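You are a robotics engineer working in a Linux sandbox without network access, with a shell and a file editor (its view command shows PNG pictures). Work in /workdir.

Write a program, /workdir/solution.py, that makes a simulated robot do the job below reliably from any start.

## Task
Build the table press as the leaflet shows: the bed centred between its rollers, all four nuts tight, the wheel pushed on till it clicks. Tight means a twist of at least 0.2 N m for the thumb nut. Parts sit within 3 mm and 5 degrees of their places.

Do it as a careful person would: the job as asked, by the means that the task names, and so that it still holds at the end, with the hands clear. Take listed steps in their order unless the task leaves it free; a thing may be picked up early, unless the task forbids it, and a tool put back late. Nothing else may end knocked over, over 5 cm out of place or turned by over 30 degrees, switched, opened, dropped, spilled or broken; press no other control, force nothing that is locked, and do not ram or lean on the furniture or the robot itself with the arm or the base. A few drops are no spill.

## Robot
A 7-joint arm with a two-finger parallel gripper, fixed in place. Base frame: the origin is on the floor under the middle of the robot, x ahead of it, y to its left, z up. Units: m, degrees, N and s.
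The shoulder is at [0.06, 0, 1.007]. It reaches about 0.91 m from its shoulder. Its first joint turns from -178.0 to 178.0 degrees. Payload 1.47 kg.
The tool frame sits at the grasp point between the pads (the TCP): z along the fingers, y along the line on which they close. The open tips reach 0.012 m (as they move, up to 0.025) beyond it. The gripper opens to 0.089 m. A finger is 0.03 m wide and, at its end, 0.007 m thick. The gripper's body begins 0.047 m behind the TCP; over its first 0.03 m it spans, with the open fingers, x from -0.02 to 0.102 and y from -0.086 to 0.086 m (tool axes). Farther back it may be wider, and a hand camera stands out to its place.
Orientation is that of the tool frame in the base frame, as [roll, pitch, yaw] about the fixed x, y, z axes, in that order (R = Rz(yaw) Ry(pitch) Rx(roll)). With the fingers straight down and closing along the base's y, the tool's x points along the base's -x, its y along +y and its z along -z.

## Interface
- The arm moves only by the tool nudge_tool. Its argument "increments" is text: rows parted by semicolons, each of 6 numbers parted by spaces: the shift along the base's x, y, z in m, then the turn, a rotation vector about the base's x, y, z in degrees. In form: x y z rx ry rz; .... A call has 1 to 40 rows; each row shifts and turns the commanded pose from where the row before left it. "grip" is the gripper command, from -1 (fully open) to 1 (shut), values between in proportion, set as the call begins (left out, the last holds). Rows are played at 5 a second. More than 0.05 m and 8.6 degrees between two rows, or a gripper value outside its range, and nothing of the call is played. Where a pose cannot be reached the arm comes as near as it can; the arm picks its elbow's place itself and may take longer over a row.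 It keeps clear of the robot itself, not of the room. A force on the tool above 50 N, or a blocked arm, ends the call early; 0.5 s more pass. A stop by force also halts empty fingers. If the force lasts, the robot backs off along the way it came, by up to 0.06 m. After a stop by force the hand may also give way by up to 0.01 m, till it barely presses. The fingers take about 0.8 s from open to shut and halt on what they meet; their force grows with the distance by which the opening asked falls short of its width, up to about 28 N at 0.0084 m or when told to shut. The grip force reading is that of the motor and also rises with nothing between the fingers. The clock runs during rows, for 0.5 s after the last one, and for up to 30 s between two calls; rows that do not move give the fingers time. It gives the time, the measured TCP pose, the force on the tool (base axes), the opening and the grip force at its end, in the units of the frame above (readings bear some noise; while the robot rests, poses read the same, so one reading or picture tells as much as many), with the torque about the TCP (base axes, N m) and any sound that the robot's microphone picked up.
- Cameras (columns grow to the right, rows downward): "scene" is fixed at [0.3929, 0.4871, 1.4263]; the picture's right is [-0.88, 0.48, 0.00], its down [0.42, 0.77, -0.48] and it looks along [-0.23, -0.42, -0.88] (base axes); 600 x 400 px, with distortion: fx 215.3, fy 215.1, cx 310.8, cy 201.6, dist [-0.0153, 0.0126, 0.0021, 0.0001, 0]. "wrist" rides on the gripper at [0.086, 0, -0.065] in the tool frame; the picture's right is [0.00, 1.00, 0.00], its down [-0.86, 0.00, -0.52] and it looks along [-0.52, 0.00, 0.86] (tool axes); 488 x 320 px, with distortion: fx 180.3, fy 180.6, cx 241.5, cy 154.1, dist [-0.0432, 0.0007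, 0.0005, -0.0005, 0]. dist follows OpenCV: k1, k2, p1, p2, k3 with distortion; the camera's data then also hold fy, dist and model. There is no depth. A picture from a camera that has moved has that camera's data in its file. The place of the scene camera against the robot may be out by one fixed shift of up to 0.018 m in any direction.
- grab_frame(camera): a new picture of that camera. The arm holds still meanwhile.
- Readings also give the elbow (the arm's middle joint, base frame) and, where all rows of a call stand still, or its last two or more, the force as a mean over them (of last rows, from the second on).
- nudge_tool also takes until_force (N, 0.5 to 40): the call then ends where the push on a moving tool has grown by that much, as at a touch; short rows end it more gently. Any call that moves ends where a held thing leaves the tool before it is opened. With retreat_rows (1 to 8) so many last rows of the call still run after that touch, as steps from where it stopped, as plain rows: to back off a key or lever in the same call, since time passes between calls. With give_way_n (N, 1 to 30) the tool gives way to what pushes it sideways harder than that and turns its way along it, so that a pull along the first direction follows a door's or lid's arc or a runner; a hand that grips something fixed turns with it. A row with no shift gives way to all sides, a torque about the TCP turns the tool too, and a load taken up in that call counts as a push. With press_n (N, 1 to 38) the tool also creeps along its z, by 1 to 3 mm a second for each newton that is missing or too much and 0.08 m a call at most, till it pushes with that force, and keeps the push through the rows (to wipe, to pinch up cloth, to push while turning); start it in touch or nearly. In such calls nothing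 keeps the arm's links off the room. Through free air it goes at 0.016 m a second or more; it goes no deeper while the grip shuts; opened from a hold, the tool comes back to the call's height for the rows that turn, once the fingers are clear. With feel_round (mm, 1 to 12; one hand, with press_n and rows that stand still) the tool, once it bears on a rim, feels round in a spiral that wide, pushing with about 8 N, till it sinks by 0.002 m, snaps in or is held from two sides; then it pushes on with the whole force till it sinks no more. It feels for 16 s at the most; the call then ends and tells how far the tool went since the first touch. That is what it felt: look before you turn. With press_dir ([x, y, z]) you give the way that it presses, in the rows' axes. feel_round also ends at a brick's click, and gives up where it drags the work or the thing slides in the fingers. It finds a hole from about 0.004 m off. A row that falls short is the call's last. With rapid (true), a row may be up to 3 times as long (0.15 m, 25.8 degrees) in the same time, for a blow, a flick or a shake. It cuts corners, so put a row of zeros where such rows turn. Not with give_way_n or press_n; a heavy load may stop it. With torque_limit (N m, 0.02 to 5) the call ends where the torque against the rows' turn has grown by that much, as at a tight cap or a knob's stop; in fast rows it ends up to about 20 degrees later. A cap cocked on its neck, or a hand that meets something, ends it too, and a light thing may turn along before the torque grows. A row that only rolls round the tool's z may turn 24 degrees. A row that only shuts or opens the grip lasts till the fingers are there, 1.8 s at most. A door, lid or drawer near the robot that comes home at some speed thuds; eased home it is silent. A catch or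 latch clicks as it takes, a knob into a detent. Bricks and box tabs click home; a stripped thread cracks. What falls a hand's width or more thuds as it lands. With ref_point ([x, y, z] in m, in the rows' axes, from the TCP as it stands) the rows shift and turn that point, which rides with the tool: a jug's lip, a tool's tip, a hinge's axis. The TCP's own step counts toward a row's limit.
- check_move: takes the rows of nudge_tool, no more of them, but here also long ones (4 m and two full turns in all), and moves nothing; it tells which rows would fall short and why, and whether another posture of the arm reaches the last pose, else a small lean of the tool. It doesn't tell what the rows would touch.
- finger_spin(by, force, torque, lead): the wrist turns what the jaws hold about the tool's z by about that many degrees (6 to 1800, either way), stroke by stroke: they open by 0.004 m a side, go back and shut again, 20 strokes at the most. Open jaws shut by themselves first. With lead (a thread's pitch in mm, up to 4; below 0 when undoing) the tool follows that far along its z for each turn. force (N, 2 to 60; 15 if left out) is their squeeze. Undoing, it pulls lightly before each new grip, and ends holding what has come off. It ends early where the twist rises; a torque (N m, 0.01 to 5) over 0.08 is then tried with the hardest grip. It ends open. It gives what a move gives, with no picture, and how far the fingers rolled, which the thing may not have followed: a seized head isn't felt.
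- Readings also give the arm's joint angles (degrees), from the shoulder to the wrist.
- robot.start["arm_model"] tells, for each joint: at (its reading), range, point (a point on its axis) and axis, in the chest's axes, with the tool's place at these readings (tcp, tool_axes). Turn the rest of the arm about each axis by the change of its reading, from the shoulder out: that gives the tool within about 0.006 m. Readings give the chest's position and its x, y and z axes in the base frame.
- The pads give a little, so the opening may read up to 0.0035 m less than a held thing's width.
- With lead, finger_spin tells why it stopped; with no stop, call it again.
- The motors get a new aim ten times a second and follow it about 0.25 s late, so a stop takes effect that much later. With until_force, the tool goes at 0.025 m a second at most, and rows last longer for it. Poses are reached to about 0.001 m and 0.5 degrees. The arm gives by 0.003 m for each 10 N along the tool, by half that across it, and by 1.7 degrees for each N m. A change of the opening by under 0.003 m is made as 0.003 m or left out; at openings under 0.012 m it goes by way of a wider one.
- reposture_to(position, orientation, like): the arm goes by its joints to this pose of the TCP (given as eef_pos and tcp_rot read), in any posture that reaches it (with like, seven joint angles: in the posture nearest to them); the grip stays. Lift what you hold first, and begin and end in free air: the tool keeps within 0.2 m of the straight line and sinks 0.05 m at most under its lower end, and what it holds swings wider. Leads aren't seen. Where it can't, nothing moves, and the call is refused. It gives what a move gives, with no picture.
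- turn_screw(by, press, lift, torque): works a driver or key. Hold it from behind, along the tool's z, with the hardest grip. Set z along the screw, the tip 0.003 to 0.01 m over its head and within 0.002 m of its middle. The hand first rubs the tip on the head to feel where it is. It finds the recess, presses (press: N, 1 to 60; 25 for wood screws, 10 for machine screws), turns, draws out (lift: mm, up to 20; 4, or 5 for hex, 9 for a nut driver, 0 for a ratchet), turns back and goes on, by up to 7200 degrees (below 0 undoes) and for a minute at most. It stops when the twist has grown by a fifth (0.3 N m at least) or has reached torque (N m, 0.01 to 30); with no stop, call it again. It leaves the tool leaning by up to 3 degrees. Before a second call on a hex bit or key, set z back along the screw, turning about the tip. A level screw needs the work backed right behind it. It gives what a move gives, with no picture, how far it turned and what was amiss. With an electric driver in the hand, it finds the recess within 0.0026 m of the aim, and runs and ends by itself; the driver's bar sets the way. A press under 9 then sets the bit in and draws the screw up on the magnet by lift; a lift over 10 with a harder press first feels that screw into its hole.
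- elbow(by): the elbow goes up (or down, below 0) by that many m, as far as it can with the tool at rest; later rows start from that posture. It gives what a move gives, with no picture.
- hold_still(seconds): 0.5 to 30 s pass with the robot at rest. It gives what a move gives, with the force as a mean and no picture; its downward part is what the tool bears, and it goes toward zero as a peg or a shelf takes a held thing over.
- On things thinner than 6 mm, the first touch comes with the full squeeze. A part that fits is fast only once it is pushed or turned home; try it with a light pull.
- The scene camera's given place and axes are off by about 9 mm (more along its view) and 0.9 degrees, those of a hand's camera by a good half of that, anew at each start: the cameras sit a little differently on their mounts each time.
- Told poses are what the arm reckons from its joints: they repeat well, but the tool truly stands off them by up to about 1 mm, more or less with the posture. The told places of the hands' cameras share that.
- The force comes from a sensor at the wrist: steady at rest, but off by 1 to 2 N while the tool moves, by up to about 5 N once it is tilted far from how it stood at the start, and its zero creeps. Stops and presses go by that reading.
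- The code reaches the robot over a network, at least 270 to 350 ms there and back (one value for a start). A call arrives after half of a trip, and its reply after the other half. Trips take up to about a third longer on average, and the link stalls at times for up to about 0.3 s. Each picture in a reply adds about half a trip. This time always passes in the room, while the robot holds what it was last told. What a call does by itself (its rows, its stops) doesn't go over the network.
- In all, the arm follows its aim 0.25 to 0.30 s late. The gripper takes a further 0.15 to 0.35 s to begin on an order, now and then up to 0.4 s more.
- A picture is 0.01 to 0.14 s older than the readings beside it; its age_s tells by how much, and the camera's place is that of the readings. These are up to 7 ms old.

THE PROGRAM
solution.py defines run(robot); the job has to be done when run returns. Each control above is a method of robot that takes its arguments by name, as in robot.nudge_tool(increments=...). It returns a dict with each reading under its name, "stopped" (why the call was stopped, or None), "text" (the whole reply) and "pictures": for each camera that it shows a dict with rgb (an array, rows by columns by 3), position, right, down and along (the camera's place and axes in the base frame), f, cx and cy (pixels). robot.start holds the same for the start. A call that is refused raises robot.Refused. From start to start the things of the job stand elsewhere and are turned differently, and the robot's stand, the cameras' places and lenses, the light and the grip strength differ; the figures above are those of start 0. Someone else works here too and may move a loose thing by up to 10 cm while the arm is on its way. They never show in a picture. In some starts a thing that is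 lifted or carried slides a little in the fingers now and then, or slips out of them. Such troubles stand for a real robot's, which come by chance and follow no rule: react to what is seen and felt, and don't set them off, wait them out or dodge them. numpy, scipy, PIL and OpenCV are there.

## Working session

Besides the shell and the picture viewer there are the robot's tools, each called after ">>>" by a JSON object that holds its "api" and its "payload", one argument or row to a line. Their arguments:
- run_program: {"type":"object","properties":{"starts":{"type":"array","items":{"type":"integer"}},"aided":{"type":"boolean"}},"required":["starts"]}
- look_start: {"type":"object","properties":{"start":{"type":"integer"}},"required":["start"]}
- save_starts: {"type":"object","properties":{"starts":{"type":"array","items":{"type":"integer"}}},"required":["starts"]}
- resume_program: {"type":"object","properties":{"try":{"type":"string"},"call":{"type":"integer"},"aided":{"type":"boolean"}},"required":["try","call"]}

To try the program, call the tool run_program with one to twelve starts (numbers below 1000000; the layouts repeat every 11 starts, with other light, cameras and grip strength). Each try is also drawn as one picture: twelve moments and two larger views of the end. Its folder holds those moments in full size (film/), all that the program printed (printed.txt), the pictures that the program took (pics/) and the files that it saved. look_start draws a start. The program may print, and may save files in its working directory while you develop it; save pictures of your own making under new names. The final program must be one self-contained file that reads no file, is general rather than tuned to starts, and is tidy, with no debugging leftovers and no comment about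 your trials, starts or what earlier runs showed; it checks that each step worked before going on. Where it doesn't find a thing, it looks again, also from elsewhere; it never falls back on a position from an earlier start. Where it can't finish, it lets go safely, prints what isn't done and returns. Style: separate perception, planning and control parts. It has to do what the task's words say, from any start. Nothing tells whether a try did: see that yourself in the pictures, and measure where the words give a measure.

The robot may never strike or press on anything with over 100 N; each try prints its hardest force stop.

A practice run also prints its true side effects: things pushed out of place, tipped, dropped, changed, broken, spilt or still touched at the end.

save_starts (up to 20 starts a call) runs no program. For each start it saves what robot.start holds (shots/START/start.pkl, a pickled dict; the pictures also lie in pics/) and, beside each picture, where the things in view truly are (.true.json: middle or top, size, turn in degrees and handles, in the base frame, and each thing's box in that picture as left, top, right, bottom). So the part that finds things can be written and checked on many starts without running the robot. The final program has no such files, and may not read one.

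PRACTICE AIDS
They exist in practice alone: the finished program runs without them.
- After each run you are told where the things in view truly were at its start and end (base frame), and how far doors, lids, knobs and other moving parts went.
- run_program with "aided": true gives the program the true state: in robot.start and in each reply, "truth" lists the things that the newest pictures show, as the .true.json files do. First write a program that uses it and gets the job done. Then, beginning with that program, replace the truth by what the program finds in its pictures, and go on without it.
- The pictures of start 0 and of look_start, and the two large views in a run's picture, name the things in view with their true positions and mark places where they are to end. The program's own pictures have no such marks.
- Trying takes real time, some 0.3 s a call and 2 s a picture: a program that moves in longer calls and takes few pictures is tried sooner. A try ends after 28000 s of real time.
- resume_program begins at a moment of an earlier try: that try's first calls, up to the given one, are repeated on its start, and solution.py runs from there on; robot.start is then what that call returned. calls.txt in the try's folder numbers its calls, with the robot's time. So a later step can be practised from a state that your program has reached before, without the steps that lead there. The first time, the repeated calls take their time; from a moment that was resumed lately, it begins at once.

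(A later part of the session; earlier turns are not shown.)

```bash
cd /workdir/dev; cat src/b_parts.py src/c_camera.py
```

```text
# ---- the parts, as measured (mm) ----

BENCH_HEIGHT = 0.740
BOARD_HEIGHT = 0.748
SIDES = (1, -1)
STUDS = [(66 * sx, 42 * sy) for sx in SIDES for sy in SIDES]
ONE_WAY = (pose(),)
HALF_TURN = (pose(), turn(Z, 180))
QUARTER_TURNS = tuple(turn(Z, a) for a in range(0, 360, 90))


@dataclass(eq=False)
class Part:
    """A kind of part."""
    name: str
    shape: Shape
    swatches: dict                  # its colours, the chief one first, and where it shows them
    alike: tuple = HALF_TURN        # turns that leave it as it was
    ups: tuple = (Z,)               # its own directions that point up when it lies still
    round_about: object = None      # an axis about which its turn doesn't matter
    holds: list = field(default_factory=list)
    weight: float = 0.1             # kg, roughly
    usual_ups: int = 1              # how many of the ups need no fall to come about
    heights: tuple = (BENCH_HEIGHT, BOARD_HEIGHT)   # at which its underside may lie

    @property
    def colour(self):
        return next(iter(self.swatches))


@dataclass(eq=False)
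class Hold:
    """Where the pads can close on a part: along `axis`, on a patch of faces `width` apart."""
    axis: np.ndarray
    width: float
    patch: Solids
    cost: float = 0.0
    exact: bool = True              # or else the part may swivel as the pads close


def _base():
    plate = box(168.6, 149.3, (0, 13.4))
    label = box(70, (-70, -57.5), (13.3, 13.8))
    studs = [rod((x, y, 12), (x, y, 127), 7.6) for x, y in STUDS]
    swatches = {'grey': box(168, 149, (12, 13.4)), 'label': label}
    return Part('base', Shape([plate, label, *studs], spacing=3), swatches, ONE_WAY, heights=(BENCH_HEIGHT,))


def _frame():
    cheeks = [box(16, (7.5 * s, 53.8 * s), (0, 89.6)) for s in SIDES]
    ledges = [box((7.5, 18.7), (21 * s, 53 * s), (28, 37.6)) for s in SIDES]
    holes = [rod((0, 42 * s, 0), (0, 42 * s, 89.6), 9) for s in SIDES]
    holds = [Hold(X, 16 * MM, joined(cheeks))]
    holds += [Hold(Y, 46.5 * MM, box(16, (7.5 * s, 54 * s), (45, 90)), 2) for s in SIDES]
    return Part('side frame', Shape([*cheeks, box(16, 15.1, (0, 14.4)), *ledges], holes, 2.5),
                {'green': joined(cheeks)}, ONE_WAY, ups=(Z, X, -X, Y, -Y), holds=holds, weight=0.5)


def _roller(name, colour, right_end, alike):
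    body = rod((-50.2, 0, 0), (50.2, 0, 0), 31.9)
    solids = [body, rod((-56, 0, 0), (56, 0, 0), 20.7), rod((-77, 0, 0), (right_end, 0, 0), 13.8)]
    swatches = {colour: body, 'steel': rod((80, 0, 0), (96, 0, 0), 13)} if right_end > 80 else {colour: body}
    return Part(name, Shape(solids), swatches, alike, round_about=X, holds=[Hold(Y, 32 * MM, box(34, 32, 2))], weight=0.7)


def _bed():
    plate = box(111.7, 189.5, (0, 5.7))
    handles = [box(42.6, (82.9 * s, 93.6 * s), (5, 23.2)) for s in SIDES]
    holds = [Hold(Y, 12 * MM, box(44, (82.3 * s, 94.3 * s), (6, 24))) for s in SIDES]
    return Part('bed', Shape([plate, *handles], spacing=3), {'brown': box(111, 180, (4, 5.7))}, holds=holds, weight=0.3,
                heights=(BENCH_HEIGHT, BOARD_HEIGHT, BOARD_HEIGHT + 12 * MM))


def _block():
    solids = [box(16.5, 13.7, (0, 21.6))] + [box((8.5 * s, 11.3 * s), 21.6, (5.2, 21.6)) for s in SIDES]
    holds = [Hold(X, 23 * MM, box(23, 22, (5, 22))), Hold(Y, 22 * MM, box(23, 22, (5, 22)))]
    for yaw in (15, 30, 45, 60, 75, -15, -30, -45, -60, -75):
        axis = turn(Z, yaw)[:3, 0]
        holds.append(Hold(axis, np.abs(axis) @ [23, 22, 0] * MM, box(3, 3, (5, 22)), 2, exact=False))
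    return Part('bearing block', Shape(solids, spacing=1.2), {'brass': joined(solids)}, ups=(Z, Y, X, -Z), holds=holds,
                usual_ups=4)


def _bar():
    body = box(16, 108, (0, 9.8))
    solids = [body, rod((0, 0, 9), (0, 0, 18), 5.9), rod((0, 0, 17.1), (0, 0, 25), 14.8)]
    holes = [rod((0, 42 * s, 0), (0, 42 * s, 9.8), 9.1) for s in SIDES]
    holds = [Hold(X, 16 * MM, box(16, 108, (0, 10))), Hold(Y, 15 * MM, box(3, 15, (17, 26)), 2),
             Hold(Z, 26 * MM, box(11, 11, (0, 26)), exact=False)]
    return Part('bridge bar', Shape(solids, holes, 1.5), {'black': body}, ups=(Z, X), holds=holds, usual_ups=2)


def _nut():
    body = rod((0, 0, 4.5), (0, 0, 14.6), 26.4)
    shape = Shape([body, rod((0, 0, 0), (0, 0, 5), 16)], [rod((0, 0, 0), (0, 0, 14.6), 8.1)], 1.2)
    return Part('thumb nut', shape, {'brass': body}, ONE_WAY, (Z, -Z, X), Z, [Hold(Y, 26.3 * MM, box(7, 26, (4.5, 14.6)))])


def _wheel():
    hub = rod((0, 0, 0), (0, 0, 33), 27.7)
    ends = [(34 * sx, 34 * sy, 8) for sx in SIDES for sy in SIDES]
    solids = [hub] + [rod((0, 0, 8), end, 6.8) for end in ends] + [ball(end, 15) for end in ends]
    holds = [Hold(axis, 28 * MM, box(*(4 + 24 * axis[:2]), (2, 33))) for axis in (X, Y)]
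    return Part('star wheel', Shape(solids, spacing=1.5), {'red': hub}, QUARTER_TURNS, (Z, -Z), holds=holds, weight=0.2)


def _leaflet():
    sheet, margin = (box(420, 1, (0, top)).at(turn(X, -32.3)) for top in (300, 30))
    return Part('leaflet', Shape([sheet], spacing=8), {'white': margin}, ONE_WAY, heights=(BENCH_HEIGHT,))


BASE, FRAME, BED, BLOCK, BAR, NUT, WHEEL = _base(), _frame(), _bed(), _block(), _bar(), _nut(), _wheel()
BARE_ROLLER = _roller('bare roller', 'steel', 77, HALF_TURN)
FELTED_ROLLER = _roller('felted roller', 'felt', 97.2, ONE_WAY)
BOARD = Part('board', Shape([box(270, 310, (0, 8))], spacing=8), {'wood': box(270, 310, (7, 8))}, heights=(BENCH_HEIGHT,))
LEAFLET = _leaflet()


# ---- the hand, in the tool's frame (mm) ----

WIDEST = 0.0889


def tip_reach(opening):
    """How far the fingertips reach beyond the grasp point; the fingers swing on links."""
    return np.sqrt(0.055 ** 2 - (opening / 2 - 0.009) ** 2) - 0.0299


def fingers(opening):
    tip, inner = tip_reach(opening) / MM, opening / 2 / MM
    steps = [(30, 0, 7, -14, 0), (30, 0, 10, -39, -14), (36, 4, 20, -54, -39), (36, 4, 35, -75, -52)]
    return joined(box(wide, (s * (inner + a), s * (inner + b)), (tip + top, tip + end))
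                  for wide, a, b, top, end in steps for s in SIDES)


@functools.lru_cache(None)
def hand(opening):
    """The fingers, the links, the body, the camera on its stalk and the wrist."""
    return joined([fingers(opening), box(36, opening / MM + 84, (-105, -50)), box(42, 104, (-77, -47)),
                   box(66, 104, (-110, -77)), box(78, 108, (-180, -110)), box((-60, -30), 40, (-122, -76)),
                   box((70, 110), 30, (-100, -53)), box((35, 85), 10, (-130, -85)), box(84, 84, (-290, -180))])


@functools.lru_cache(None)
def hand_in_view(opening):
    return (fingers(opening) + box(40, opening / MM + 84, (-100, -47))).grown(1.2 * MM)

# =============================================================================
# 2. Perception
# =============================================================================


BENCH_TONE = np.array([-0.1, -0.13, 0.05])

# A colour is a range of brightness and a stretch of tints (log red/green, log green/blue) with a tolerance.
COLOURS = {
    'bench': ((-0.7, 0.6), (-0.14, 0.045), (-0.11, 0.06), 0.03),
    'grey': ((-0.3, 0.4), (-0.04, -0.07), (-0.03, -0.055), 0.03),
    'black': ((-3.0, -0.45), (-0.03, -0.07), (0.02, -0.01), 0.045),
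    'steel': ((-0.3, 1.5), (-0.04, -0.09), (0.02, 0.03), 0.035),
    'felt': ((0.35, 1.5), (-0.01, 0.015), (0.04, 0.08), 0.03),
    'white': ((0.25, 1.5), (0.0, -0.02), (0.01, 0.01), 0.04),
    'wood': ((-0.6, 0.8), (0.12, 0.19), (0.16, 0.26), 0.05),
    'label': ((-0.8, 0.9), (0.06, 0.12), (0.3, 0.8), 0.07),
    'brown': ((-0.8, 0.7), (0.09, -0.04), (0.4, 0.12), 0.04),
    'brass': ((-1.3, 1.0), (0.16, 0.5), (0.27, 0.95), 0.08),
    'green': ((-1.3, 0.6), (-0.42, 0.22), (-0.62, 0.32), 0.08),
    'red': ((-1.2, 0.6), (0.75, 0.08), (1.15, 0.18), 0.14),
}


class Mount:
    """The wrist camera: its place on the hand, as told and as calibrated, and its white balance."""

    def __init__(self, told):
        self.told, self.place = told, told.copy()
        self.neutral = np.zeros(3)

    def balance(self, views):
        """Takes the brightest things as white at first, then settles on the tint and brightness of the bench top."""
        tones = np.concatenate([view.tones[:view.size[1] // 2:3, ::3].reshape(-1, 3) for view in views])
        high, top = np.percentile(tones[:, 0], [95, 99.5])
        self.neutral = np.median(tones[(tones[:, 0] > high) & (tones[:, 0] < top)], axis=0)
        for tolerance in (0.06, 0.04, 0.03):
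            bench = tones[np.linalg.norm((tones - self.neutral - BENCH_TONE)[:, 1:], axis=1) < tolerance]
            if len(bench) > 500:
                self.neutral = np.median(bench, axis=0) - BENCH_TONE


def camera_pose(picture):
    axes = Rotation.from_matrix(np.c_[picture['right'], picture['down'], picture['along']])
    return pose(axes.as_matrix(), picture['position'])


class View:
    """One picture of the wrist camera."""

    def __init__(self, picture, mount, opening):
        self.mount, self.opening = mount, opening
        self.tool = camera_pose(picture) @ inverse(mount.told)
        self.focal = np.array([picture['f'], picture['fy']])
        self.centre = np.array([picture['cx'], picture['cy']])
        self.distortion = np.array(picture['dist'], float)
        self.rgb = np.asarray(picture['rgb'], np.float32)
        self.size = np.array(self.rgb.shape[1::-1])
        tone = cv2.GaussianBlur(self.rgb, (0, 0), 0.6)
        red, green, blue = np.moveaxis(np.log(tone + 40), -1, 0)
        self.contrast = np.dstack([(red + 2 * green + blue) / 4, 1.5 * (red - green), green - blue])
        red, green, blue = np.moveaxis(np.log(tone + 8), -1, 0)
        self.tones = np.dstack([(red + green + blue) / 3, red - green, green - blue])
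        self._fields = {}

    def likeness(self, colour, pixels):
        """How well (0 to 1) some pixels match a colour."""
        (dark, bright), start, end, tolerance = COLOURS[colour]
        tones = sample(self.tones, pixels) - self.mount.neutral
        tint, stretch = tones[..., 1:] - start, np.subtract(end, start)
        off = tint - np.clip(tint @ stretch / (stretch @ stretch), 0, 1)[..., None] * stretch
        shade = tones[..., 0] - np.clip(tones[..., 0], dark, bright)
        return np.exp(-0.5 * ((off * off).sum(-1) / tolerance ** 2 + (shade / 0.12) ** 2))

    def past_hand(self, pixels):
        """Which pixels lie in the picture and look past the fingers."""
        if 'hand' not in self._fields:
            grid = np.stack(np.meshgrid(*(np.arange(0, n + 4, 4) for n in self.size)), -1)
            hand_there = hand_in_view(self.opening).grown(2 * MM).at(self.tool)
            hidden = hand_there.hide(self.eye + 0.3 * self.rays(grid), self.eye)
            self._fields['hand'] = hidden.reshape(grid.shape[:2]).astype(np.float32)
        return self.inside(pixels) & (sample(self._fields['hand'], pixels / 4) < 0.1)

    def edge_field(self, blur):
        """Edge directions as doubled angles, so that clutter cancels out, smeared by `blur` pixels."""
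        if 0 not in self._fields:
            gx, gy = (cv2.Sobel(self.contrast, -1, k, 1 - k, scale=1 / 8) for k in (1, 0))
            doubled = np.dstack([(gx * gx - gy * gy).sum(-1), 2 * (gx * gy).sum(-1)])
            self._fields[0] = doubled / (np.linalg.norm(doubled, axis=-1, keepdims=True) + 0.035 ** 2)
        level = max(1, round(blur))
        if level not in self._fields:
            self._fields[level] = cv2.GaussianBlur(self._fields[0], (0, 0), 0.8 * level) * (1 + 0.25 * level)
        return self._fields[level]

    @property
    def camera(self):
        return self.tool @ self.mount.place

    @property
    def eye(self):
        return self.camera[:3, 3]

    def project(self, points):
        local = carry(inverse(self.camera), points)
        flat = local[..., :2] / np.maximum(local[..., 2:], 1e-4)
        x, y = flat[..., 0], flat[..., 1]
        k1, k2, p1, p2, _ = self.distortion
        r2 = np.minimum(x * x + y * y, 4)
        bent = flat * (1 + k1 * r2 + k2 * r2 * r2)[..., None]
        bent += np.stack([2 * p1 * x * y + p2 * (r2 + 2 * np.minimum(x * x, 4)),
                          2 * p2 * x * y + p1 * (r2 + 2 * np.minimum(y * y, 4))], -1).clip(-0.05, 0.05)
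        return bent * self.focal + self.centre

    def rays(self, pixels):
        matrix = np.array([[self.focal[0], 0, self.centre[0]], [0, self.focal[1], self.centre[1]], [0, 0, 1]])
        flat = cv2.undistortPoints(np.array(pixels, float).reshape(-1, 1, 2), matrix, self.distortion)[:, 0]
        return unit(np.c_[flat, np.ones(len(flat))]) @ self.camera[:3, :3].T

    def inside(self, pixels, margin=3):
        return ((pixels >= margin) & (pixels <= self.size - 1 - margin)).all(-1)


def sample(image, pixels):
    """The image's values at any array of (column, row) places."""
    flat = np.asarray(pixels, np.float32).reshape(-1, 2)
    padded = np.resize(flat, (len(flat) // 1024 + 1, 1024, 2))
    values = cv2.remap(image, padded[..., 0], padded[..., 1], cv2.INTER_LINEAR, borderMode=cv2.BORDER_REPLICATE)
    return values.reshape(-1, *image.shape[2:])[:len(flat)].reshape(pixels.shape[:-1] + image.shape[2:])


def edges_across(view, pixels, normals, reach):
    """The three strongest edges across each line element: offsets in pixels, and strengths."""
    steps = np.arange(-reach - 1, reach + 1.01, 0.5)
    places = pixels[:, None] + steps[:, None] * normals[:, None]
    along = normals[:, None, ::-1] * [-1, 1]
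    left, middle, right = (sample(view.contrast, places + k * along) for k in (-1, 0, 1))
    profile = (left + middle + right) / 3
    across = np.linalg.norm(profile[:, 2:] - profile[:, :-2], axis=-1)
    slanted = np.linalg.norm(right - left, axis=-1)[:, 1:-1] / 2
    before, here, after = across[:, :-2], across[:, 1:-1], across[:, 2:]
    strength = np.where((here > before) & (here >= after), np.maximum(here - slanted[:, 1:-1], 0), 0)
    offset = steps[2:-2] + 0.25 * (after - before) / np.maximum(2 * here - before - after, 1e-9)
    best = np.argsort(-strength, axis=1)[:, :3]
    return np.take_along_axis(offset, best, 1).clip(-reach, reach), np.take_along_axis(strength, best, 1)
```

```bash
cd /workdir/dev; cat src/d_fit.py src/e_find.py
```

```text
# ---- fitting shapes to edges ----

@dataclass(eq=False)
class Body:
    """A shape being fitted. Its pose is in the room, or in the tool's frame while it is held."""
    shape: Shape
    pose: np.ndarray
    play: tuple = (10, 10, 10, 20, 20, 20)      # how far it may be off: mm and degrees, in its own axes
    held: bool = False
    support: float = 0.0                        # the share of its outline that the pictures show
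    count: int = 0                              # of so many outline points in view

    def __post_init__(self):
        self.expected = self.pose.copy()

    def pose_in(self, view):
        return view.tool @ self.pose if self.held else self.pose


def visible_lines(shape, where, view, screen, margin):
    """A shape's edge points that a view shows: places, pixels, normals in the picture, outline flags."""
    points, along, outline, _ = shape.seen_lines(carry(inverse(where), view.eye))
    points, along = carry(where, points), along @ where[:3, :3].T
    pixels = view.project(points)
    keep = np.flatnonzero(view.inside(pixels, margin))
    lifted = points[keep] + unit(view.eye - points[keep]) * 0.8 * MM
    keep = keep[~(screen + hand_in_view(view.opening).at(view.tool)).hide(lifted, view.eye)]
    slope = view.project(points[keep] + along[keep] * 1e-5) - pixels[keep]
    return points[keep], pixels[keep], unit(slope)[:, ::-1] * [1, -1], outline[keep]


def pixel_gradient(view, points):
    """How the pixels of points change with their places: n x 2 x 3."""
    moved = view.project(points[:, None] + np.vstack([np.zeros(3), np.eye(3) * 1e-6]))
    return np.swapaxes(moved[:, 1:] - moved[:, :1], 1, 2) / 1e-6


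class EdgeMatch:
    """Edge points of one body in one view, each with the picture's edges that lie near it."""

    def __init__(self, body, view, screen, reach):
        self.body, self.view, where = body, view, body.pose_in(view)
        points, self.pixels, self.normals, self.outline = visible_lines(body.shape, where, view, screen, reach + 2)
        self.local = carry(inverse(where), points)
        self.offsets, strengths = edges_across(view, self.pixels, self.normals, reach)
        self.trust = np.clip((strengths - 0.012) / 0.04, 0, 1) * (0.7 + 0.3 * np.minimum(strengths / 0.15, 1))

    def misses(self, tolerance):
        """For each point, how far the likeliest edge is off (pixels) and how much that counts."""
        points = carry(self.body.pose_in(self.view), self.local)
        moved = ((self.view.project(points) - self.pixels) * self.normals).sum(1)
        miss = self.offsets - moved[:, None]
        weight = self.trust / (1 + (miss / tolerance) ** 2) ** 2
        rows, best = np.arange(len(miss)), weight.argmax(1)
        return points, miss[rows, best], weight[rows, best]

    def equations(self, tolerance):
        """Normal equations over the body's motion and the mount's, each in its own axes."""
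        points, miss, weight = self.misses(tolerance)
        weight = weight * np.where(self.outline, 1, 0.5) / max(1.0, tolerance / 2) ** 2
        gradient = np.einsum('ni,nij->nj', self.normals, pixel_gradient(self.view, points))
        where, camera = self.body.pose_in(self.view), self.view.camera
        lever = points - carry(where, self.body.shape.middle)
        rows = np.c_[gradient @ where[:3, :3], np.cross(lever, gradient) @ where[:3, :3],
                     -gradient @ camera[:3, :3], -np.cross(points - camera[:3, 3], gradient) @ camera[:3, :3],
                     gradient, miss]
        full = rows.T @ (rows * weight[:, None])
        arm_error = 0.02 * MM if self.body.held else 0.25 * MM
        arm = slice(12, 15)
        full -= full[:, arm] @ np.linalg.solve(full[arm, arm] + np.eye(3) / arm_error ** 2, full[arm])
        return full[:12, :12], full[:12, -1]


def _pull(current, expected, play, middle):
    """Normal equations that hold a pose near the expected one."""
    back = inverse(current) @ expected
    weight = 1 / np.r_[np.array(play[:3]) * MM, np.radians(play[3:])] ** 2
    return np.diag(weight), weight * np.r_[carry(back, middle) - middle, rotation_vector(back)]


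def fit(bodies, views, screen=Solids(), reaches=(6, 4, 2.5), calibrate=False):
    """Moves the bodies, and the camera on its mount if asked, till their edges meet the pictures'."""
    mount, size = views[0].mount, 6 * len(bodies) + 6
    for reach in reaches:
        matches = []
        for (k, body), view in itertools.product(enumerate(bodies), views):
            others = joined(other.shape.solids.at(other.pose_in(view)) for other in bodies if other is not body)
            matches.append((k, EdgeMatch(body, view, screen + others, reach)))
        for tolerance in reach * np.array([0.7, 0.55, 0.4, 0.33]):
            lhs, rhs = np.zeros((size, size)), np.zeros(size)
            for k, match in matches:
                index = np.r_[6 * k:6 * k + 6, size - 6:size]
                a, b = match.equations(tolerance)
                lhs[np.ix_(index, index)] += a
                rhs[index] += b
            pulls = [_pull(b.pose, b.expected, b.play, b.shape.middle) for b in bodies]
            pulls.append(_pull(mount.place, mount.told, (4, 4, 4, 1, 1, 1), np.zeros(3)))
            for k, (a, b) in enumerate(pulls):
                lhs[6 * k:6 * k + 6, 6 * k:6 * k + 6] += a
                rhs[6 * k:6 * k + 6] += b
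            free = size if calibrate else size - 6
            steps = np.linalg.solve(lhs[:free, :free], rhs[:free]).reshape(-1, 6)
            for body, step in zip(bodies, steps):
                body.pose = body.pose @ twist(step, body.shape.middle)
            if calibrate:
                mount.place = mount.place @ twist(steps[-1])
    for body in bodies:
        hits = np.concatenate([m.misses(1.6)[2][m.outline] for _, m in matches if m.body is body])
        body.count, body.support = len(hits), float(hits.sum() / (len(hits) + 8))
    return bodies


# ---- searching for a part's pose ----

def lying_poses(part, ups=None):
    """Every way in which a part can lie, with its middle over the origin and its underside at height zero."""
    poses = []
    for up in ups or part.ups:
        lying = aligning(up, Z) @ shift(-part.shape.middle)
        lying = shift(0, 0, part.shape.solids.at(lying).extent(-Z)) @ lying
        period = 360 // sum(angle_of(t[:3, :3] @ up, up) < 1 for t in part.alike)
        if part.round_about is not None and abs(part.round_about @ up) > 0.9:
            period = 1
        poses += [turn(Z, yaw) @ lying for yaw in np.arange(0, period, 7.5)]
    return poses


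def outline_scores(shape, where, offsets, views, screen, tolerance):
    """How well edges in the views run along the shape's outline, for each of many shifts of one pose."""
    total, weight = np.zeros(len(offsets)), 15.0
    for view in views:
        points, pixels, normals, outline = visible_lines(shape, where, view, screen, 2)
        keep = np.flatnonzero(outline)
        keep = keep[::len(keep) // 90 + 1]
        if len(keep):
            blur = tolerance * view.focal[0] / np.linalg.norm(points.mean(0) - view.eye)
            places = pixels[keep] + np.einsum('nij,oj->oni', pixel_gradient(view, points[keep]), offsets)
            nx, ny = normals[keep].T
            total += (sample(view.edge_field(blur), places) * np.c_[nx * nx - ny * ny, 2 * nx * ny]).sum((1, 2))
            weight += len(keep)
    return total / weight


def search(part, views, spot, window, screen=Solids(), ups=None, keep=4):
    """The likeliest poses of a part that lies within `window` of a spot, best first."""
    tolerance, heights = max(0.055 * part.shape.radius, 1.2 * MM), part.heights
    steps = spread(window + tolerance, max(1.2 * tolerance, window / 12))
    offsets = np.array([(x, y, h - heights[0]) for x in steps for y in steps for h in heights])
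    start = shift(spot[0], spot[1], heights[0])
    found = []
    for lying in lying_poses(part, ups):
        scores = outline_scores(part.shape, start @ lying, offsets, views, screen, tolerance)
        found.append((scores.max(), shift(offsets[scores.argmax()]) @ start @ lying))
    distinct = []
    for _, where in sorted(found, key=lambda item: -item[0]):
        if len(distinct) < keep and not any(mismatch(part, where, other)[1] < 20 for other in distinct):
            distinct.append(where)
    return distinct


def nearest_alike(part, where, wanted):
    """The same placing of a part, described by the pose that is nearest to the wanted one."""
    options = [where @ t for t in part.alike]
    if part.round_about is not None:
        options = [pose((aligning(wanted[:3, :3] @ part.round_about, t[:3, :3] @ part.round_about) @ wanted)[:3, :3], t[:3, 3])
                   for t in options]
    return min(options, key=lambda t: angle(t, wanted))


def mismatch(part, where, wanted):
    """How far (m, degrees) a part is from a pose."""
    where = nearest_alike(part, where, wanted)
    return float(np.linalg.norm(carry(where, part.shape.middle) - carry(wanted, part.shape.middle))), angle(where, wanted)


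# ---- finding parts by colour ----

CELL = 0.004
FARTHEST = 0.98


@dataclass(eq=False)
class Thing:
    """A part in the room."""
    part: Part
    pose: np.ndarray
    score: float = 0.0

    @property
    def solids(self):
        return self.part.shape.solids.at(self.pose)

    @property
    def middle(self):
        return carry(self.pose, self.part.shape.middle)


def solids_of(things):
    return joined(thing.solids for thing in things)


def grid_round(spot, radius):
    steps = np.arange(-radius, radius + CELL, CELL)
    return np.stack(np.meshgrid(spot[0] + steps, spot[1] + steps), -1)


def colour_map(views, colour, cells, screen):
    """For places in the room, how far the views that show them agree on a colour."""
    total, count = np.zeros(len(cells)), np.zeros(len(cells))
    for view in views:
        pixels = view.project(cells)
        seen = np.flatnonzero(view.past_hand(pixels))
        seen = seen[~screen.hide(cells[seen], view.eye)]
        total[seen] += view.likeness(colour, pixels[seen])
        count[seen] += 1
    return total / (count + 0.3)


class Room:
    """The bench top as the views show it, and the things found on it."""

    def __init__(self, views):
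        self.things, self.cells = [], grid_round((0, 0), FARTHEST)
        places = np.c_[self.cells.reshape(-1, 2), np.full(self.cells[..., 0].size, BENCH_HEIGHT)]
        agreed = colour_map(views, 'bench', places, Solids()).reshape(self.cells.shape[:2])
        top = cv2.morphologyEx((agreed > 0.3).astype(np.uint8), cv2.MORPH_OPEN, np.ones((5, 5)))
        labels = cv2.connectedComponents(cv2.dilate(top, np.ones((17, 17))))[1]
        self.bare = (top > 0) & (labels == np.bincount(labels[top > 0], minlength=1).argmax())
        self.edge = cv2.convexHull(self.cells[self.bare].astype(np.float32))

    def all(self, *parts):
        return [thing for thing in self.things if thing.part in parts]

    def solids(self, *without):
        """Everything but some things or kinds of part."""
        return solids_of(thing for thing in self.things if thing not in without and thing.part not in without)

    def inside_edge(self, spot):
        """How far inside the bench's edge a spot lies."""
        return cv2.pointPolygonTest(self.edge, (float(spot[0]), float(spot[1])), True)


def colour_response(part, views, grid, room, up):
    """For each place of a grid, how well a patch of the part's colour there has the part's outline."""
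    swatches = [part.swatches[part.colour].at(lying) for lying in lying_poses(part, [up])]
    level = swatches[0].centre[:, 2].mean()
    cells = np.c_[grid.reshape(-1, 2), np.full(grid[..., 0].size, np.mean(part.heights) + level)]
    agreed = colour_map(views, part.colour, cells, solids_of(room.all(LEAFLET))).astype(np.float32)
    some = np.flatnonzero(agreed > 0.05)
    taken = room.solids(BOARD).grown(2 * MM) + solids_of(room.all(LEAFLET)).grown(12 * MM)
    agreed[some[taken.contain(cells[some])]] = 0
    scale = max(1, part.shape.radius / 0.08) * MM
    near = grid_round((0, 0), CELL * round((part.shape.radius + 12 * scale) / CELL))
    flat = np.c_[near.reshape(-1, 2), np.full(near[..., 0].size, level)]
    responses = []
    for swatch in swatches:
        inner, gap, rim = (swatch.grown(by * scale).contain(flat) for by in (1, 5, 12))
        kernel = inner / inner.sum() - (rim & ~gap) / (rim & ~gap).sum()
        responses.append(cv2.filter2D(agreed.reshape(grid.shape[:2]), -1, kernel.reshape(near.shape[:2])))
    return np.max(responses, axis=0)


def colour_spots(part, views, spot, radius, room, ups):
    """Likely places of a part on the bench within a radius of a spot, best first, with their likelihoods."""
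    grid = grid_round(spot, radius + part.shape.radius)
    best = np.max([colour_response(part, views, grid, room, up) for up in ups], axis=0)
    best[np.linalg.norm(grid - spot[:2], axis=-1) > radius] = 0
    while best.max() > 0.1:
        place = grid.reshape(-1, 2)[best.argmax()]
        if part is LEAFLET or (room.inside_edge(place) > -0.015 and np.linalg.norm(place) < FARTHEST):
            yield place, float(best.max())
        best[np.linalg.norm(grid - place, axis=-1) < max(0.02, 0.4 * part.shape.radius)] = 0


def colour_share(part, where, views, screen):
    """How well (0 to 1) the views show the part's colours where it would have them."""
    inner = np.array(list(itertools.product((-0.55, 0, 0.55), repeat=3)))
    shares = []
    for colour, swatch in part.swatches.items():
        there = swatch.at(where)
        points = (there.centre[:, None] + (inner * there.half[:, None]) @ np.swapaxes(there.axes, 1, 2)).reshape(-1, 3)
        values = []
        for view in views:
            pixels = view.project(points)
            seen = view.past_hand(pixels) & ~screen.hide(points, view.eye)
            values.extend(view.likeness(colour, pixels[seen]))
        shares.append(np.sum(values) / (len(values) + 2))
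    return float(np.mean(shares))


def views_of(point, views, screen, most=4):
    """The nearest views that show a point."""
    point = np.reshape(point, (1, 3))
    good = [view for view in views if view.past_hand(view.project(point))[0] and not screen.hide(point, view.eye)[0]]
    return sorted(good, key=lambda view: np.linalg.norm(view.eye - point))[:most]


def best_match(part, views, spot, window, screen, ups=None, keep=3):
    """The part at the pose near a spot that best explains the views' edges and colours."""
    found = [Thing(part, shift(spot[0], spot[1], BENCH_HEIGHT))]
    for guess in search(part, views, spot, window, screen, ups, keep):
        body, = fit([Body(part.shape, guess)], views, screen, (5, 3.5, 2.5))
        found.append(Thing(part, body.pose, body.support * np.sqrt(colour_share(part, body.pose, views, screen))))
    return max(found, key=lambda thing: thing.score)


def find(parts, count, views, spot, radius, room, any_way_up=False):
    """Up to `count` new things, each one of some like-coloured kinds of part, within a radius of a spot."""
    ups = {part: part.ups if any_way_up else part.ups[:part.usual_ups] for part in parts}
    first, screen, found = parts[0], room.solids(BOARD), []
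    for place, likelihood in itertools.islice(colour_spots(first, views, spot, radius, room, ups[first]), count + 4):
        if len(found) >= count and likelihood < 0.5 * found[count - 1].score:
            break
        near = views_of(np.r_[place, first.heights[-1] + 0.01], views, solids_of(room.all(LEAFLET)))
        window = max(0.01, 0.25 * first.shape.radius)
        for part in parts if len(near) > 1 else ():
            thing = best_match(part, near, place, window, screen, ups[part])
            if thing.score > 0.2 and (part is BOARD or thing.solids.gaps(screen).min() > -7 * MM):
                found.append(thing)
        found.sort(key=lambda thing: -thing.score)
        found = [thing for k, thing in enumerate(found) if not any(
            np.linalg.norm(thing.middle - other.middle) < 0.8 * thing.part.shape.radius for other in found[:k])]
    return found[:count]
```

```bash
cd /workdir/dev; cat src/f_plan.py src/g_control.py
```

```text
# =============================================================================
# 3. Planning
# =============================================================================

BENCH = box(4000, 4000, (-200, 0)).at(shift(0, 0, BENCH_HEIGHT))
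CRUISING_HEIGHT = BENCH_HEIGHT + 0.165      # things are carried above all that may stand on the bench
BACK_OFF = 0.05                             # from where the hand goes straight in to a grasp
NEAR_MISS = 1.2 * MM                        # the least room that the fingers may leave
UNREACHABLE = 1000.0


def obstacles(room, *without):
    return BENCH + room.solids(*without).boxed()


def room_left(solids, poses, others, enough=0.03):
    """The room that some solids leave to others at each of many poses."""
    poses = np.reshape(poses, (-1, 4, 4))
    return solids.at_each(poses).gaps(others, enough).reshape(len(poses), -1).min(1)


class Kinematics:
    """The arm with its elbow up, in the upright plane through the shoulder and the wrist."""

    def __init__(self, model, chest, tool):
        self.home, self.limits, self.tool = np.array(model['at']), np.array(model['range']), tool
        self.points, self.axes = carry(chest, model['point']), unit(model['axis']) @ chest[:3, :3].T
        self.shoulder = self.points[0]

    def chain(self, angles):
        """For rows of joint angles: the tool's poses, and the joints' places and axes."""
        turned = np.radians(np.reshape(angles, (-1, 7)) - self.home)[..., None, None]
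        motion, points, axes = np.tile(np.eye(4), (len(turned), 1, 1)), [], []
        for k, (point, axis) in enumerate(zip(self.points, self.axes)):
            points.append(motion[:, :3, :3] @ point + motion[:, :3, 3])
            axes.append(motion[:, :3, :3] @ axis)
            spin = np.zeros((4, 4))
            spin[:3, :3] = np.cross(np.eye(3), axis)
            spin[:3, 3] = np.cross(point, axis)
            motion = motion @ (np.eye(4) + np.sin(turned[:, k]) * spin + (1 - np.cos(turned[:, k])) * (spin @ spin))
        return motion @ self.tool, np.stack(points, 1), np.stack(axes, 1)

    def solve(self, tools):
        """Joint angles for tool poses, and how awkward each posture is."""
        tools = np.reshape(tools, (-1, 4, 4))
        wrist = tools[:, :3, 3] - 0.25 * tools[:, :3, 2] - self.shoulder
        facing = np.degrees(np.arctan2(wrist[:, 1], wrist[:, 0]))
        roll = np.degrees(np.arctan2(tools[:, 1, 0] + tools[:, 0, 1], tools[:, 0, 0] - tools[:, 1, 1]))
        angles = np.tile([0.0, 15, 0, 85, 0, 70, 0], (len(tools), 1))
        angles[:, 0], angles[:, 6] = facing, wrap(facing - roll)
        free = [0, 1, 3, 4, 5, 6]
        for _ in range(16):
            reached, points, axes = self.chain(angles)
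            swing = np.cross(reached[:, :3, :3], tools[:, :3, :3], axis=1).sum(2) / 2
            miss = np.c_[tools[:, :3, 3] - reached[:, :3, 3], 0.3 * swing]
            effect = np.concatenate([np.cross(axes, reached[:, None, :3, 3] - points), 0.3 * axes], 2)[:, free]
            step = np.degrees(np.linalg.solve(effect @ np.swapaxes(effect, 1, 2) + 1e-4 * np.eye(6), effect @ miss[..., None]))[..., 0]
            angles[:, free] += step / np.maximum(np.abs(step).max(1, keepdims=True) / 25, 1)
        angles[:, 6] = wrap(angles[:, 6])
        elbow, twisted, bent, rolled = angles[:, 3], np.abs(angles[:, 4]), angles[:, 5], np.abs(angles[:, 6])
        excess = np.array([(70 - elbow) / 35, (twisted - 40) / 40, (40 - bent) / 25, (bent - 125) / 25, (rolled - 100) / 45])
        lean = np.degrees(np.arccos(np.clip(-tools[:, 2, 2], -1, 1)))
        awkward = (np.maximum(excess, 0) ** 2).sum(0) + (lean / 45) ** 2
        possible = ((np.linalg.norm(miss, axis=1) < 0.2 * MM) & (elbow > 36) & (bent > 12) & (rolled < 170)
                    & (angles > self.limits[:, 0] + 4).all(1) & (angles < self.limits[:, 1] - 4).all(1))
        return angles, np.where(possible, awkward, UNREACHABLE)

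    def forearm_room(self, angles, others):
        """The room that the forearm and the wrist's bend leave, for rows of joint angles."""
        _, points, axes = self.chain(angles)
        along, across = axes[:, 4], axes[:, 5]
        wrists = np.tile(np.eye(4), (len(points), 1, 1))
        wrists[:, :3] = np.stack([np.cross(across, along), across, along, points[:, 4]], -1)
        return room_left(box(100, 100, (-380, 0)) + box(110, 150, 110), wrists, others)

    def outward(self, point):
        return unit((point - self.shoulder) * [1, 1, 0])


# ---- paths ----

def lowest(solids, tool):
    return -solids.at(tool).extent(-Z)


def joint_path(arm, start, goal, step=0.04, degrees=7.5):
    """Joint angles from one posture to another, easing in and out."""
    tools = arm.chain(np.linspace(start, goal, 6))[0]
    size = sum(max(distance(a, b) / step, angle(a, b) / degrees) for a, b in zip(tools, tools[1:]))
    shares = (1 - np.cos(np.linspace(0, np.pi, int(1.7 * size) + 3))) / 2
    return start + shares[:, None] * (goal - start)


def plan_route(arm, start, goal, body, others):
    """Legs, each as rows of joint angles, along which the hand and its load clear everything; or None."""
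    def raised(tool, extra, inward):
        rise = max(CRUISING_HEIGHT - lowest(body, tool), 0) + extra
        return shift(rise * Z - inward * arm.outward(tool[:3, 3])) @ tool

    def clear(a, b, margin):
        rows = joint_path(arm, a, b, 0.02, 5)
        return min(room_left(body, arm.chain(rows)[0], others).min(), arm.forearm_room(rows, others).min()) >= margin

    detours = [(0, 0), (0, 0.04), (0.04, 0.09), (0.08, 0.16), (0.14, 0.24)]
    ends = []
    for tool in (start, goal):
        (here, *above), awkward = arm.solve([tool] + [raised(tool, *detour) for detour in detours])
        margin = min(0.015, 0.7 * room_left(body, tool, others)[0] - 1 * MM, 0.7 * arm.forearm_room(here, others)[0] - 1 * MM)
        ends.append((here, margin, [(k, a) for k, a in enumerate(above) if awkward[k + 1] < UNREACHABLE]))
    (first, first_margin, ups), (last, last_margin, downs) = ends
    if distance(start, goal) < 0.2 and clear(first, last, min(first_margin, last_margin)):
        return [joint_path(arm, first, last)]
    ups = [(k, up) for k, up in ups if clear(first, up, first_margin)]
    downs = [(k, down) for k, down in downs if clear(down, last, last_margin)]
    for (_, up), (_, down) in sorted(itertools.product(ups, downs), key=lambda pair: pair[0][0] + pair[1][0]):
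        if clear(up, down, 0.022):
            stops = [first, up, down, last]
            return [joint_path(arm, a, b) for a, b in zip(stops, stops[1:]) if np.abs(a - b).max() > 0.05]
    return None


# ---- viewpoints ----

def tool_facing(outward, lean, sway=0, roll=0):
    """The tool pointing down, leaning outward and sideways, with its camera rolled from the outer side."""
    side = np.cross(Z, outward)
    return turn(side, -lean) @ turn(outward, sway) @ turn(Z, roll) @ pose(np.c_[outward, -side, -Z])


def survey_poses(arm, mount, round_number):
    """Tool poses from which the camera sweeps the bench; later rounds look from elsewhere."""
    rings = [[(0.45, 27, range(10, 90, 25)), (0.62, 36, range(92, 0, -22))],
             [(0.52, 36, range(-25, 120, 24)), (0.66, 30, range(103, -20, -22))],
             [(0.45, 27, range(-110, 140, 30)), (0.62, 36, range(125, -120, -30))]][round_number]
    poses = []
    for radius, lean, bearings in rings:
        for bearing in bearings:
            outward = turn(Z, bearing)[:3, 0]
            tool = tool_facing(outward, lean)
            eye = arm.shoulder * [1, 1, 0] + radius * outward + (BENCH_HEIGHT + 0.37) * Z
            poses.append(shift(eye - carry(tool, mount.place[:3, 3])) @ tool)
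    return poses


def viewpoints(arm, mount, point, span, body, others, count, avoid=()):
    """Tool poses from which the camera sees a point from well-spread sides."""
    outward, tools = arm.outward(point), []
    for lean, sway, roll, farther in itertools.product((-20, 0, 20, 40, 55), (-25, 0, 25), range(-120, 121, 30), (0, 0.05, 0.1)):
        tool = tool_facing(outward, lean, sway, roll)
        tools.append((shift(point - carry(tool @ mount.place, [0, -0.1 * span, span + farther])) @ tool, farther))
    tools, farther = (np.array(column) for column in zip(*tools))
    angles, awkward = arm.solve(tools)
    eyes = (tools @ mount.place)[:, :3, 3]
    sights = unit(eyes - point)
    cost = awkward + 14 * farther + 3 * np.maximum(0.6 - sights[:, 2], 0)
    good = np.flatnonzero(awkward < UNREACHABLE)
    good = good[room_left(body, tools[good], others) > 0.022]
    good = good[arm.forearm_room(angles[good], others) > 0.022]
    hidden = others.cross(point + 0.02 * sights[good], eyes[good])[:, ~others.grown(3 * MM).cross(point[None], point + 1e-7)[0]]
    cost[good] += 3 * hidden.any(1)
    chosen, taken = [], [unit(eye - point) for eye in avoid]
    while len(chosen) < min(count, len(good)):
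        apart = np.degrees(np.arccos(np.clip(sights[good] @ np.reshape(taken, (-1, 3)).T, -1, 1))).min(1, initial=50)
        preference = 0 if taken else 0.3 * np.abs(np.abs(angles[good, 6]) - 60) / 60
        chosen.append(good[(cost[good] + preference + 4 * (1 - apart / 50) ** 2).argmin()])
        taken.append(sights[chosen[-1]])
    return [tools[k] for k in sorted(chosen, key=lambda k: angles[k, 6])]


# ---- grasps ----

ASIDE = np.r_[-48:-15:6, -12:13:3, 18:49:6] * MM        # places of the pads' middle beside that of a patch
BITES = np.r_[4:13:1.5, 15:34:4] * MM                   # and depths of their tips


@dataclass(eq=False)
class GraspFamily:
    """Grasps that differ only in where the pads lie: the tool's poses in the part's frame, and their merits."""
    hold: Hold
    tools: np.ndarray
    shallow: np.ndarray         # a cost for a short bite
    lever: np.ndarray           # from the middle of the contact to the middle of the part
    span: np.ndarray            # of the contact


def opened(width, gap=4 * MM):
    return round(min(width + 2 * gap, WIDEST), 4)


def going_in(tools):
    """Poses along the hand's straight way in to each of some grasps."""
    return np.array([tools @ shift(0, 0, -back) for back in (0, 0.012, 0.03, BACK_OFF)])


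@functools.lru_cache(None)
def grasp_families(part):
    families, own = [], part.shape.solids.boxed()
    for hold, side, slant in itertools.product(part.holds, SIDES, range(0, 360, 15)):
        ahead = turn(hold.axis, slant)[:3, :3] @ (X if hold.axis[2] else -Z)
        axes = np.c_[np.cross(side * hold.axis, ahead), side * hold.axis, ahead]
        spots = np.vstack([centre + list(itertools.product(*(spread(h, 1.5 * MM) for h in half * (hold.axis < 1))))
                           for centre, half in zip(hold.patch.centre, hold.patch.half)]) @ axes
        across, level, deep = spots.T
        rows = []
        for x, bite in itertools.product(across.mean() + ASIDE, BITES):
            under = np.abs(across - x) < 14 * MM
            tip = deep[under].min(initial=1) + bite
            touched = spots[under & (deep < tip - 1 * MM)]
            if len(touched) >= 6:
                tool = pose(axes, axes @ [x, level.mean(), tip - tip_reach(hold.width)])
                aside = (touched[:, 0].mean() - x) / (12 * MM)
                rows.append((tool, hold.cost + (5 * MM / bite) ** 2 + 0.3 * aside ** 2,
                             part.shape.centroid - axes @ touched.mean(0), np.linalg.norm(touched.std(0))))
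        tools, shallow, lever, span = (np.array(column) for column in zip(*rows))
        fits = room_left(hand(opened(hold.width)), going_in(tools), own, 0.003).reshape(4, -1).min(0) > NEAR_MISS
        fits &= room_left(hand(opened(hold.width, 1 * MM)), tools, own, 0.003) > 0.5 * MM
        if fits.any():
            families.append(GraspFamily(hold, tools[fits], shallow[fits], lever[fits], span[fits]))
    return families


def equal_poses(part, where, round_about=None):
    """All the poses, in steps of 15 degrees for what is round, that place a part as one pose does."""
    axis = part.round_about if round_about is None else round_about
    if axis is None:
        return np.array([where @ t for t in part.alike])
    flips = [t for t in part.alike if angle_of(t[:3, :3] @ axis, axis) > 90] + [pose()]
    return np.array([where @ t @ turn(axis, a) for t in flips for a in range(0, 360, 15)])


@dataclass(eq=False)
class Station:
    """Where a part is taken or put: its equal poses, and the straight way along which it leaves or comes."""
    poses: np.ndarray
    way: np.ndarray
    others: Solids
    exact: bool = False

    def __post_init__(self):
        self.known, self.served = {}, None

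    def reachable(self, arm, families):
        """For each family of grasps, the poses that the arm can serve, as (awkwardness, index), best first."""
        if self.served is not None:
            return self.served
        middles = np.array([family.tools[np.argmin(family.shallow / family.span)] for family in families])
        tools = self.poses[None] @ middles[:, None]
        allowed = np.array([family.hold.exact or not self.exact for family in families])
        downward = np.nonzero((tools[..., 2, 2] < -0.3) & allowed[:, None])
        awkward = np.full(tools.shape[:2], UNREACHABLE)
        if len(downward[0]):
            awkward[downward] = arm.solve(tools[downward])[1]
        self.served = [sorted((cost, k) for k, cost in enumerate(row) if cost < UNREACHABLE) for row in awkward]
        return self.served

    def costs(self, part, family, k):
        """What each grasp of a family costs at one of the poses, for lack of room and for the twist of the weight."""
        if (family, k) not in self.known:
            where = self.poses[k]
            tools = where @ family.tools
            spare = room_left(hand(opened(family.hold.width)), tools, self.others, 0.005)
            free = np.flatnonzero(spare > NEAR_MISS)
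            if len(free):
                poses = [*going_in(tools[free])[1:], *(shift(self.way * share) @ tools[free] for share in (0.3, 0.6, 1))]
                along = room_left(hand(opened(family.hold.width)), np.array(poses), self.others, 0.005).reshape(len(poses), -1)
                spare[free] = np.minimum(spare[free], along.min(0))
            lever = np.abs(np.cross(family.lever, where[2, :3]) @ family.tools[0, :3, 1])
            twisting = (0.15 + part.weight) * (lever + 4 * MM) / family.span
            self.known[family, k] = np.where(spare > NEAR_MISS, twisting + 0.4 * (1 - spare / 0.005) ** 2, UNREACHABLE)
        return self.known[family, k]

    def serves(self, arm, tool):
        """Whether the arm can go in to a grasp and along the way."""
        angles, awkward = arm.solve([tool, tool @ shift(0, 0, -BACK_OFF), shift(self.way) @ tool])
        return awkward.max() < UNREACHABLE and np.ptp(angles[:, 6]) < 90 and arm.forearm_room(angles, self.others).min() > 0.008


@dataclass(eq=False)
class Transfer:
    """How a part is taken from one pose to another."""
    cost: float
    hold: Hold
    grasp: np.ndarray
    source: np.ndarray
    target: np.ndarray


def plan_transfer(arm, part, source, target, shunned=(), limit=30.0):
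    """The best one grasp that serves two stations, but for tool poses that are shunned; or None."""
    families = grasp_families(part)
    options = [(take + put, family, i, j)
               for family, takes, puts in zip(families, source.reachable(arm, families), target.reachable(arm, families))
               for (take, i), (put, j) in itertools.product(takes, puts)]
    best = None
    for awkward, family, i, j in sorted(options, key=lambda option: option[0]):
        if awkward > (best.cost - 0.3 if best else limit):
            break
        costs = awkward + family.shallow + source.costs(part, family, i)
        if costs.min() < (best.cost if best else limit):
            costs = costs + target.costs(part, family, j)
            for k in np.argsort(costs)[:4]:
                take, put = source.poses[i] @ family.tools[k], target.poses[j] @ family.tools[k]
                if (costs[k] < (best.cost if best else limit) and source.serves(arm, take) and target.serves(arm, put)
                        and not any(angle(take, tool) < 10 and distance(take, tool) < 0.01 for tool in shunned)):
                    best = Transfer(costs[k], family.hold, family.tools[k], source.poses[i], target.poses[j])
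    return best


def taking(part, where, others):
    return Station(equal_poses(part, where), 0.03 * Z, others)


def staging_spots(arm, room, thing):
    """A few bare places on the bench within easy reach, the best first."""
    cells = room.cells.reshape(-1, 2)
    taken = room.solids(thing).grown(4 * MM).contain(np.c_[cells, np.full(len(cells), BENCH_HEIGHT + 4 * MM)])
    free = room.bare & ~taken.reshape(room.bare.shape)
    margin = cv2.distanceTransform(free.astype(np.uint8), cv2.DIST_L2, 5).ravel() * CELL
    reach = np.linalg.norm(cells - arm.shoulder[:2], axis=1)
    merit = np.minimum(margin, thing.part.shape.radius + 0.045) - 0.25 * np.maximum(np.abs(reach - 0.5) - 0.08, 0)
    merit[margin < 0.7 * thing.part.shape.radius + 6 * MM] = -1
    spots = []
    while len(spots) < 3 and merit.max() > -1:
        spots.append(cells[merit.argmax()])
        merit[np.linalg.norm(cells - spots[-1], axis=1) < 0.12] = -1
    return spots


def plan_staging(arm, room, thing, target, shunned=()):
    """The first of two or three transfers by which a part reaches its target over a bare place, and their cost."""
    part, others = thing.part, obstacles(room, thing)
    source, best = taking(part, thing.pose, others), (None, UNREACHABLE)

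    def stations(spot, ups):
        poses = [shift(*spot, BENCH_HEIGHT) @ lying for lying in lying_poses(part, ups)[::4]]
        spare = room_left(part.shape.solids, np.array(poses), room.solids(thing))
        return [taking(part, where, others) for where, gap in zip(poses, spare) if gap > 5 * MM]

    def cheapest(start, middles, onward, avoid=()):
        firsts = [(plan_transfer(arm, part, start, middle, avoid), middle) for middle in middles]
        found = (None, UNREACHABLE)
        for first, middle in sorted((pair for pair in firsts if pair[0]), key=lambda pair: pair[0].cost):
            if first.cost + 3 < found[1]:
                found = min(found, (first, first.cost + onward(middle)), key=lambda pair: pair[1])
        return found

    def home(station):
        transfer = plan_transfer(arm, part, station, target)
        return transfer.cost if transfer else UNREACHABLE

    for spot in staging_spots(arm, room, thing):
        upright = stations(spot, [Z])
        found = cheapest(source, upright, home, shunned)
        if found[1] > 10 and angle_of(thing.pose[:3, 2], Z) > 45:
            sideways = stations(spot, [up for up in part.ups if up[2] == 0])
            found = min(found, cheapest(source, sideways, lambda station: 2 + cheapest(station, upright, home)[1], shunned),
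                        key=lambda pair: pair[1])
        best = min(best, found, key=lambda pair: pair[1])
        if best[1] < 12:
            break
    return best


# =============================================================================
# 4. Control
# =============================================================================


class Setback(Exception):
    """A move or a check failed; the step may be tried again."""


def tool_pose(reply):
    return pose(Rotation.from_euler('xyz', reply['tcp_rot'], degrees=True).as_matrix(), reply['eef_pos'])


def rows_through(poses):
    steps = (np.r_[b[:3, 3] - a[:3, 3], np.degrees(rotation_vector(b[:3, :3] @ a[:3, :3].T))] for a, b in zip(poses, poses[1:]))
    return '; '.join(' '.join(f'{value:.6f}' for value in step) for step in steps)


def straight(start, goal, step, degrees=4):
    count = int(max(distance(start, goal) / step, angle(start, goal) / degrees)) + 1
    return [blend(start, goal, (k + 1) / count) for k in range(count)]


class Arm:
    """The robot's controls, with its latest readings."""

    def __init__(self, robot):
        self.robot = robot
        start = robot.start
        self.read(start)
        self.model = Kinematics(start['arm_model'], pose(np.transpose(start['chest axes']), start['chest position']), self.tool)
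        self.mount = Mount(inverse(self.tool) @ camera_pose(start['pictures']['wrist']))

    def read(self, reply):
        self.tool, self.angles = tool_pose(reply), np.array(reply['joint angles'])
        self.force, self.opening = np.array(reply['wrist_force']), reply['gripper_width']
        self.stopped, self.text = reply['stopped'], reply['text']

    def play(self, poses, **options):
        """Leads the tool through poses. Tells whether it got through without a stop."""
        poses = [self.tool, *poses]
        for k in range(0, len(poses) - 1, 40):
            self.read(self.robot.nudge_tool(increments=rows_through(poses[k:k + 41]), **options))
            if self.stopped:
                return False
        return True

    def picture(self):
        reply = self.robot.grab_frame(camera='wrist')
        return View(reply['pictures']['wrist'], self.mount, round(min(self.opening, WIDEST), 4))

    def repose(self, tool):
        """Goes to a pose by the joints, ending with the elbow up."""
        self.read(self.robot.reposture_to(position=tool[:3, 3].tolist(), like=self.model.solve(tool)[0][0].tolist(),
                                          orientation=Rotation.from_matrix(tool[:3, :3]).as_euler('xyz', degrees=True).tolist()))
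```

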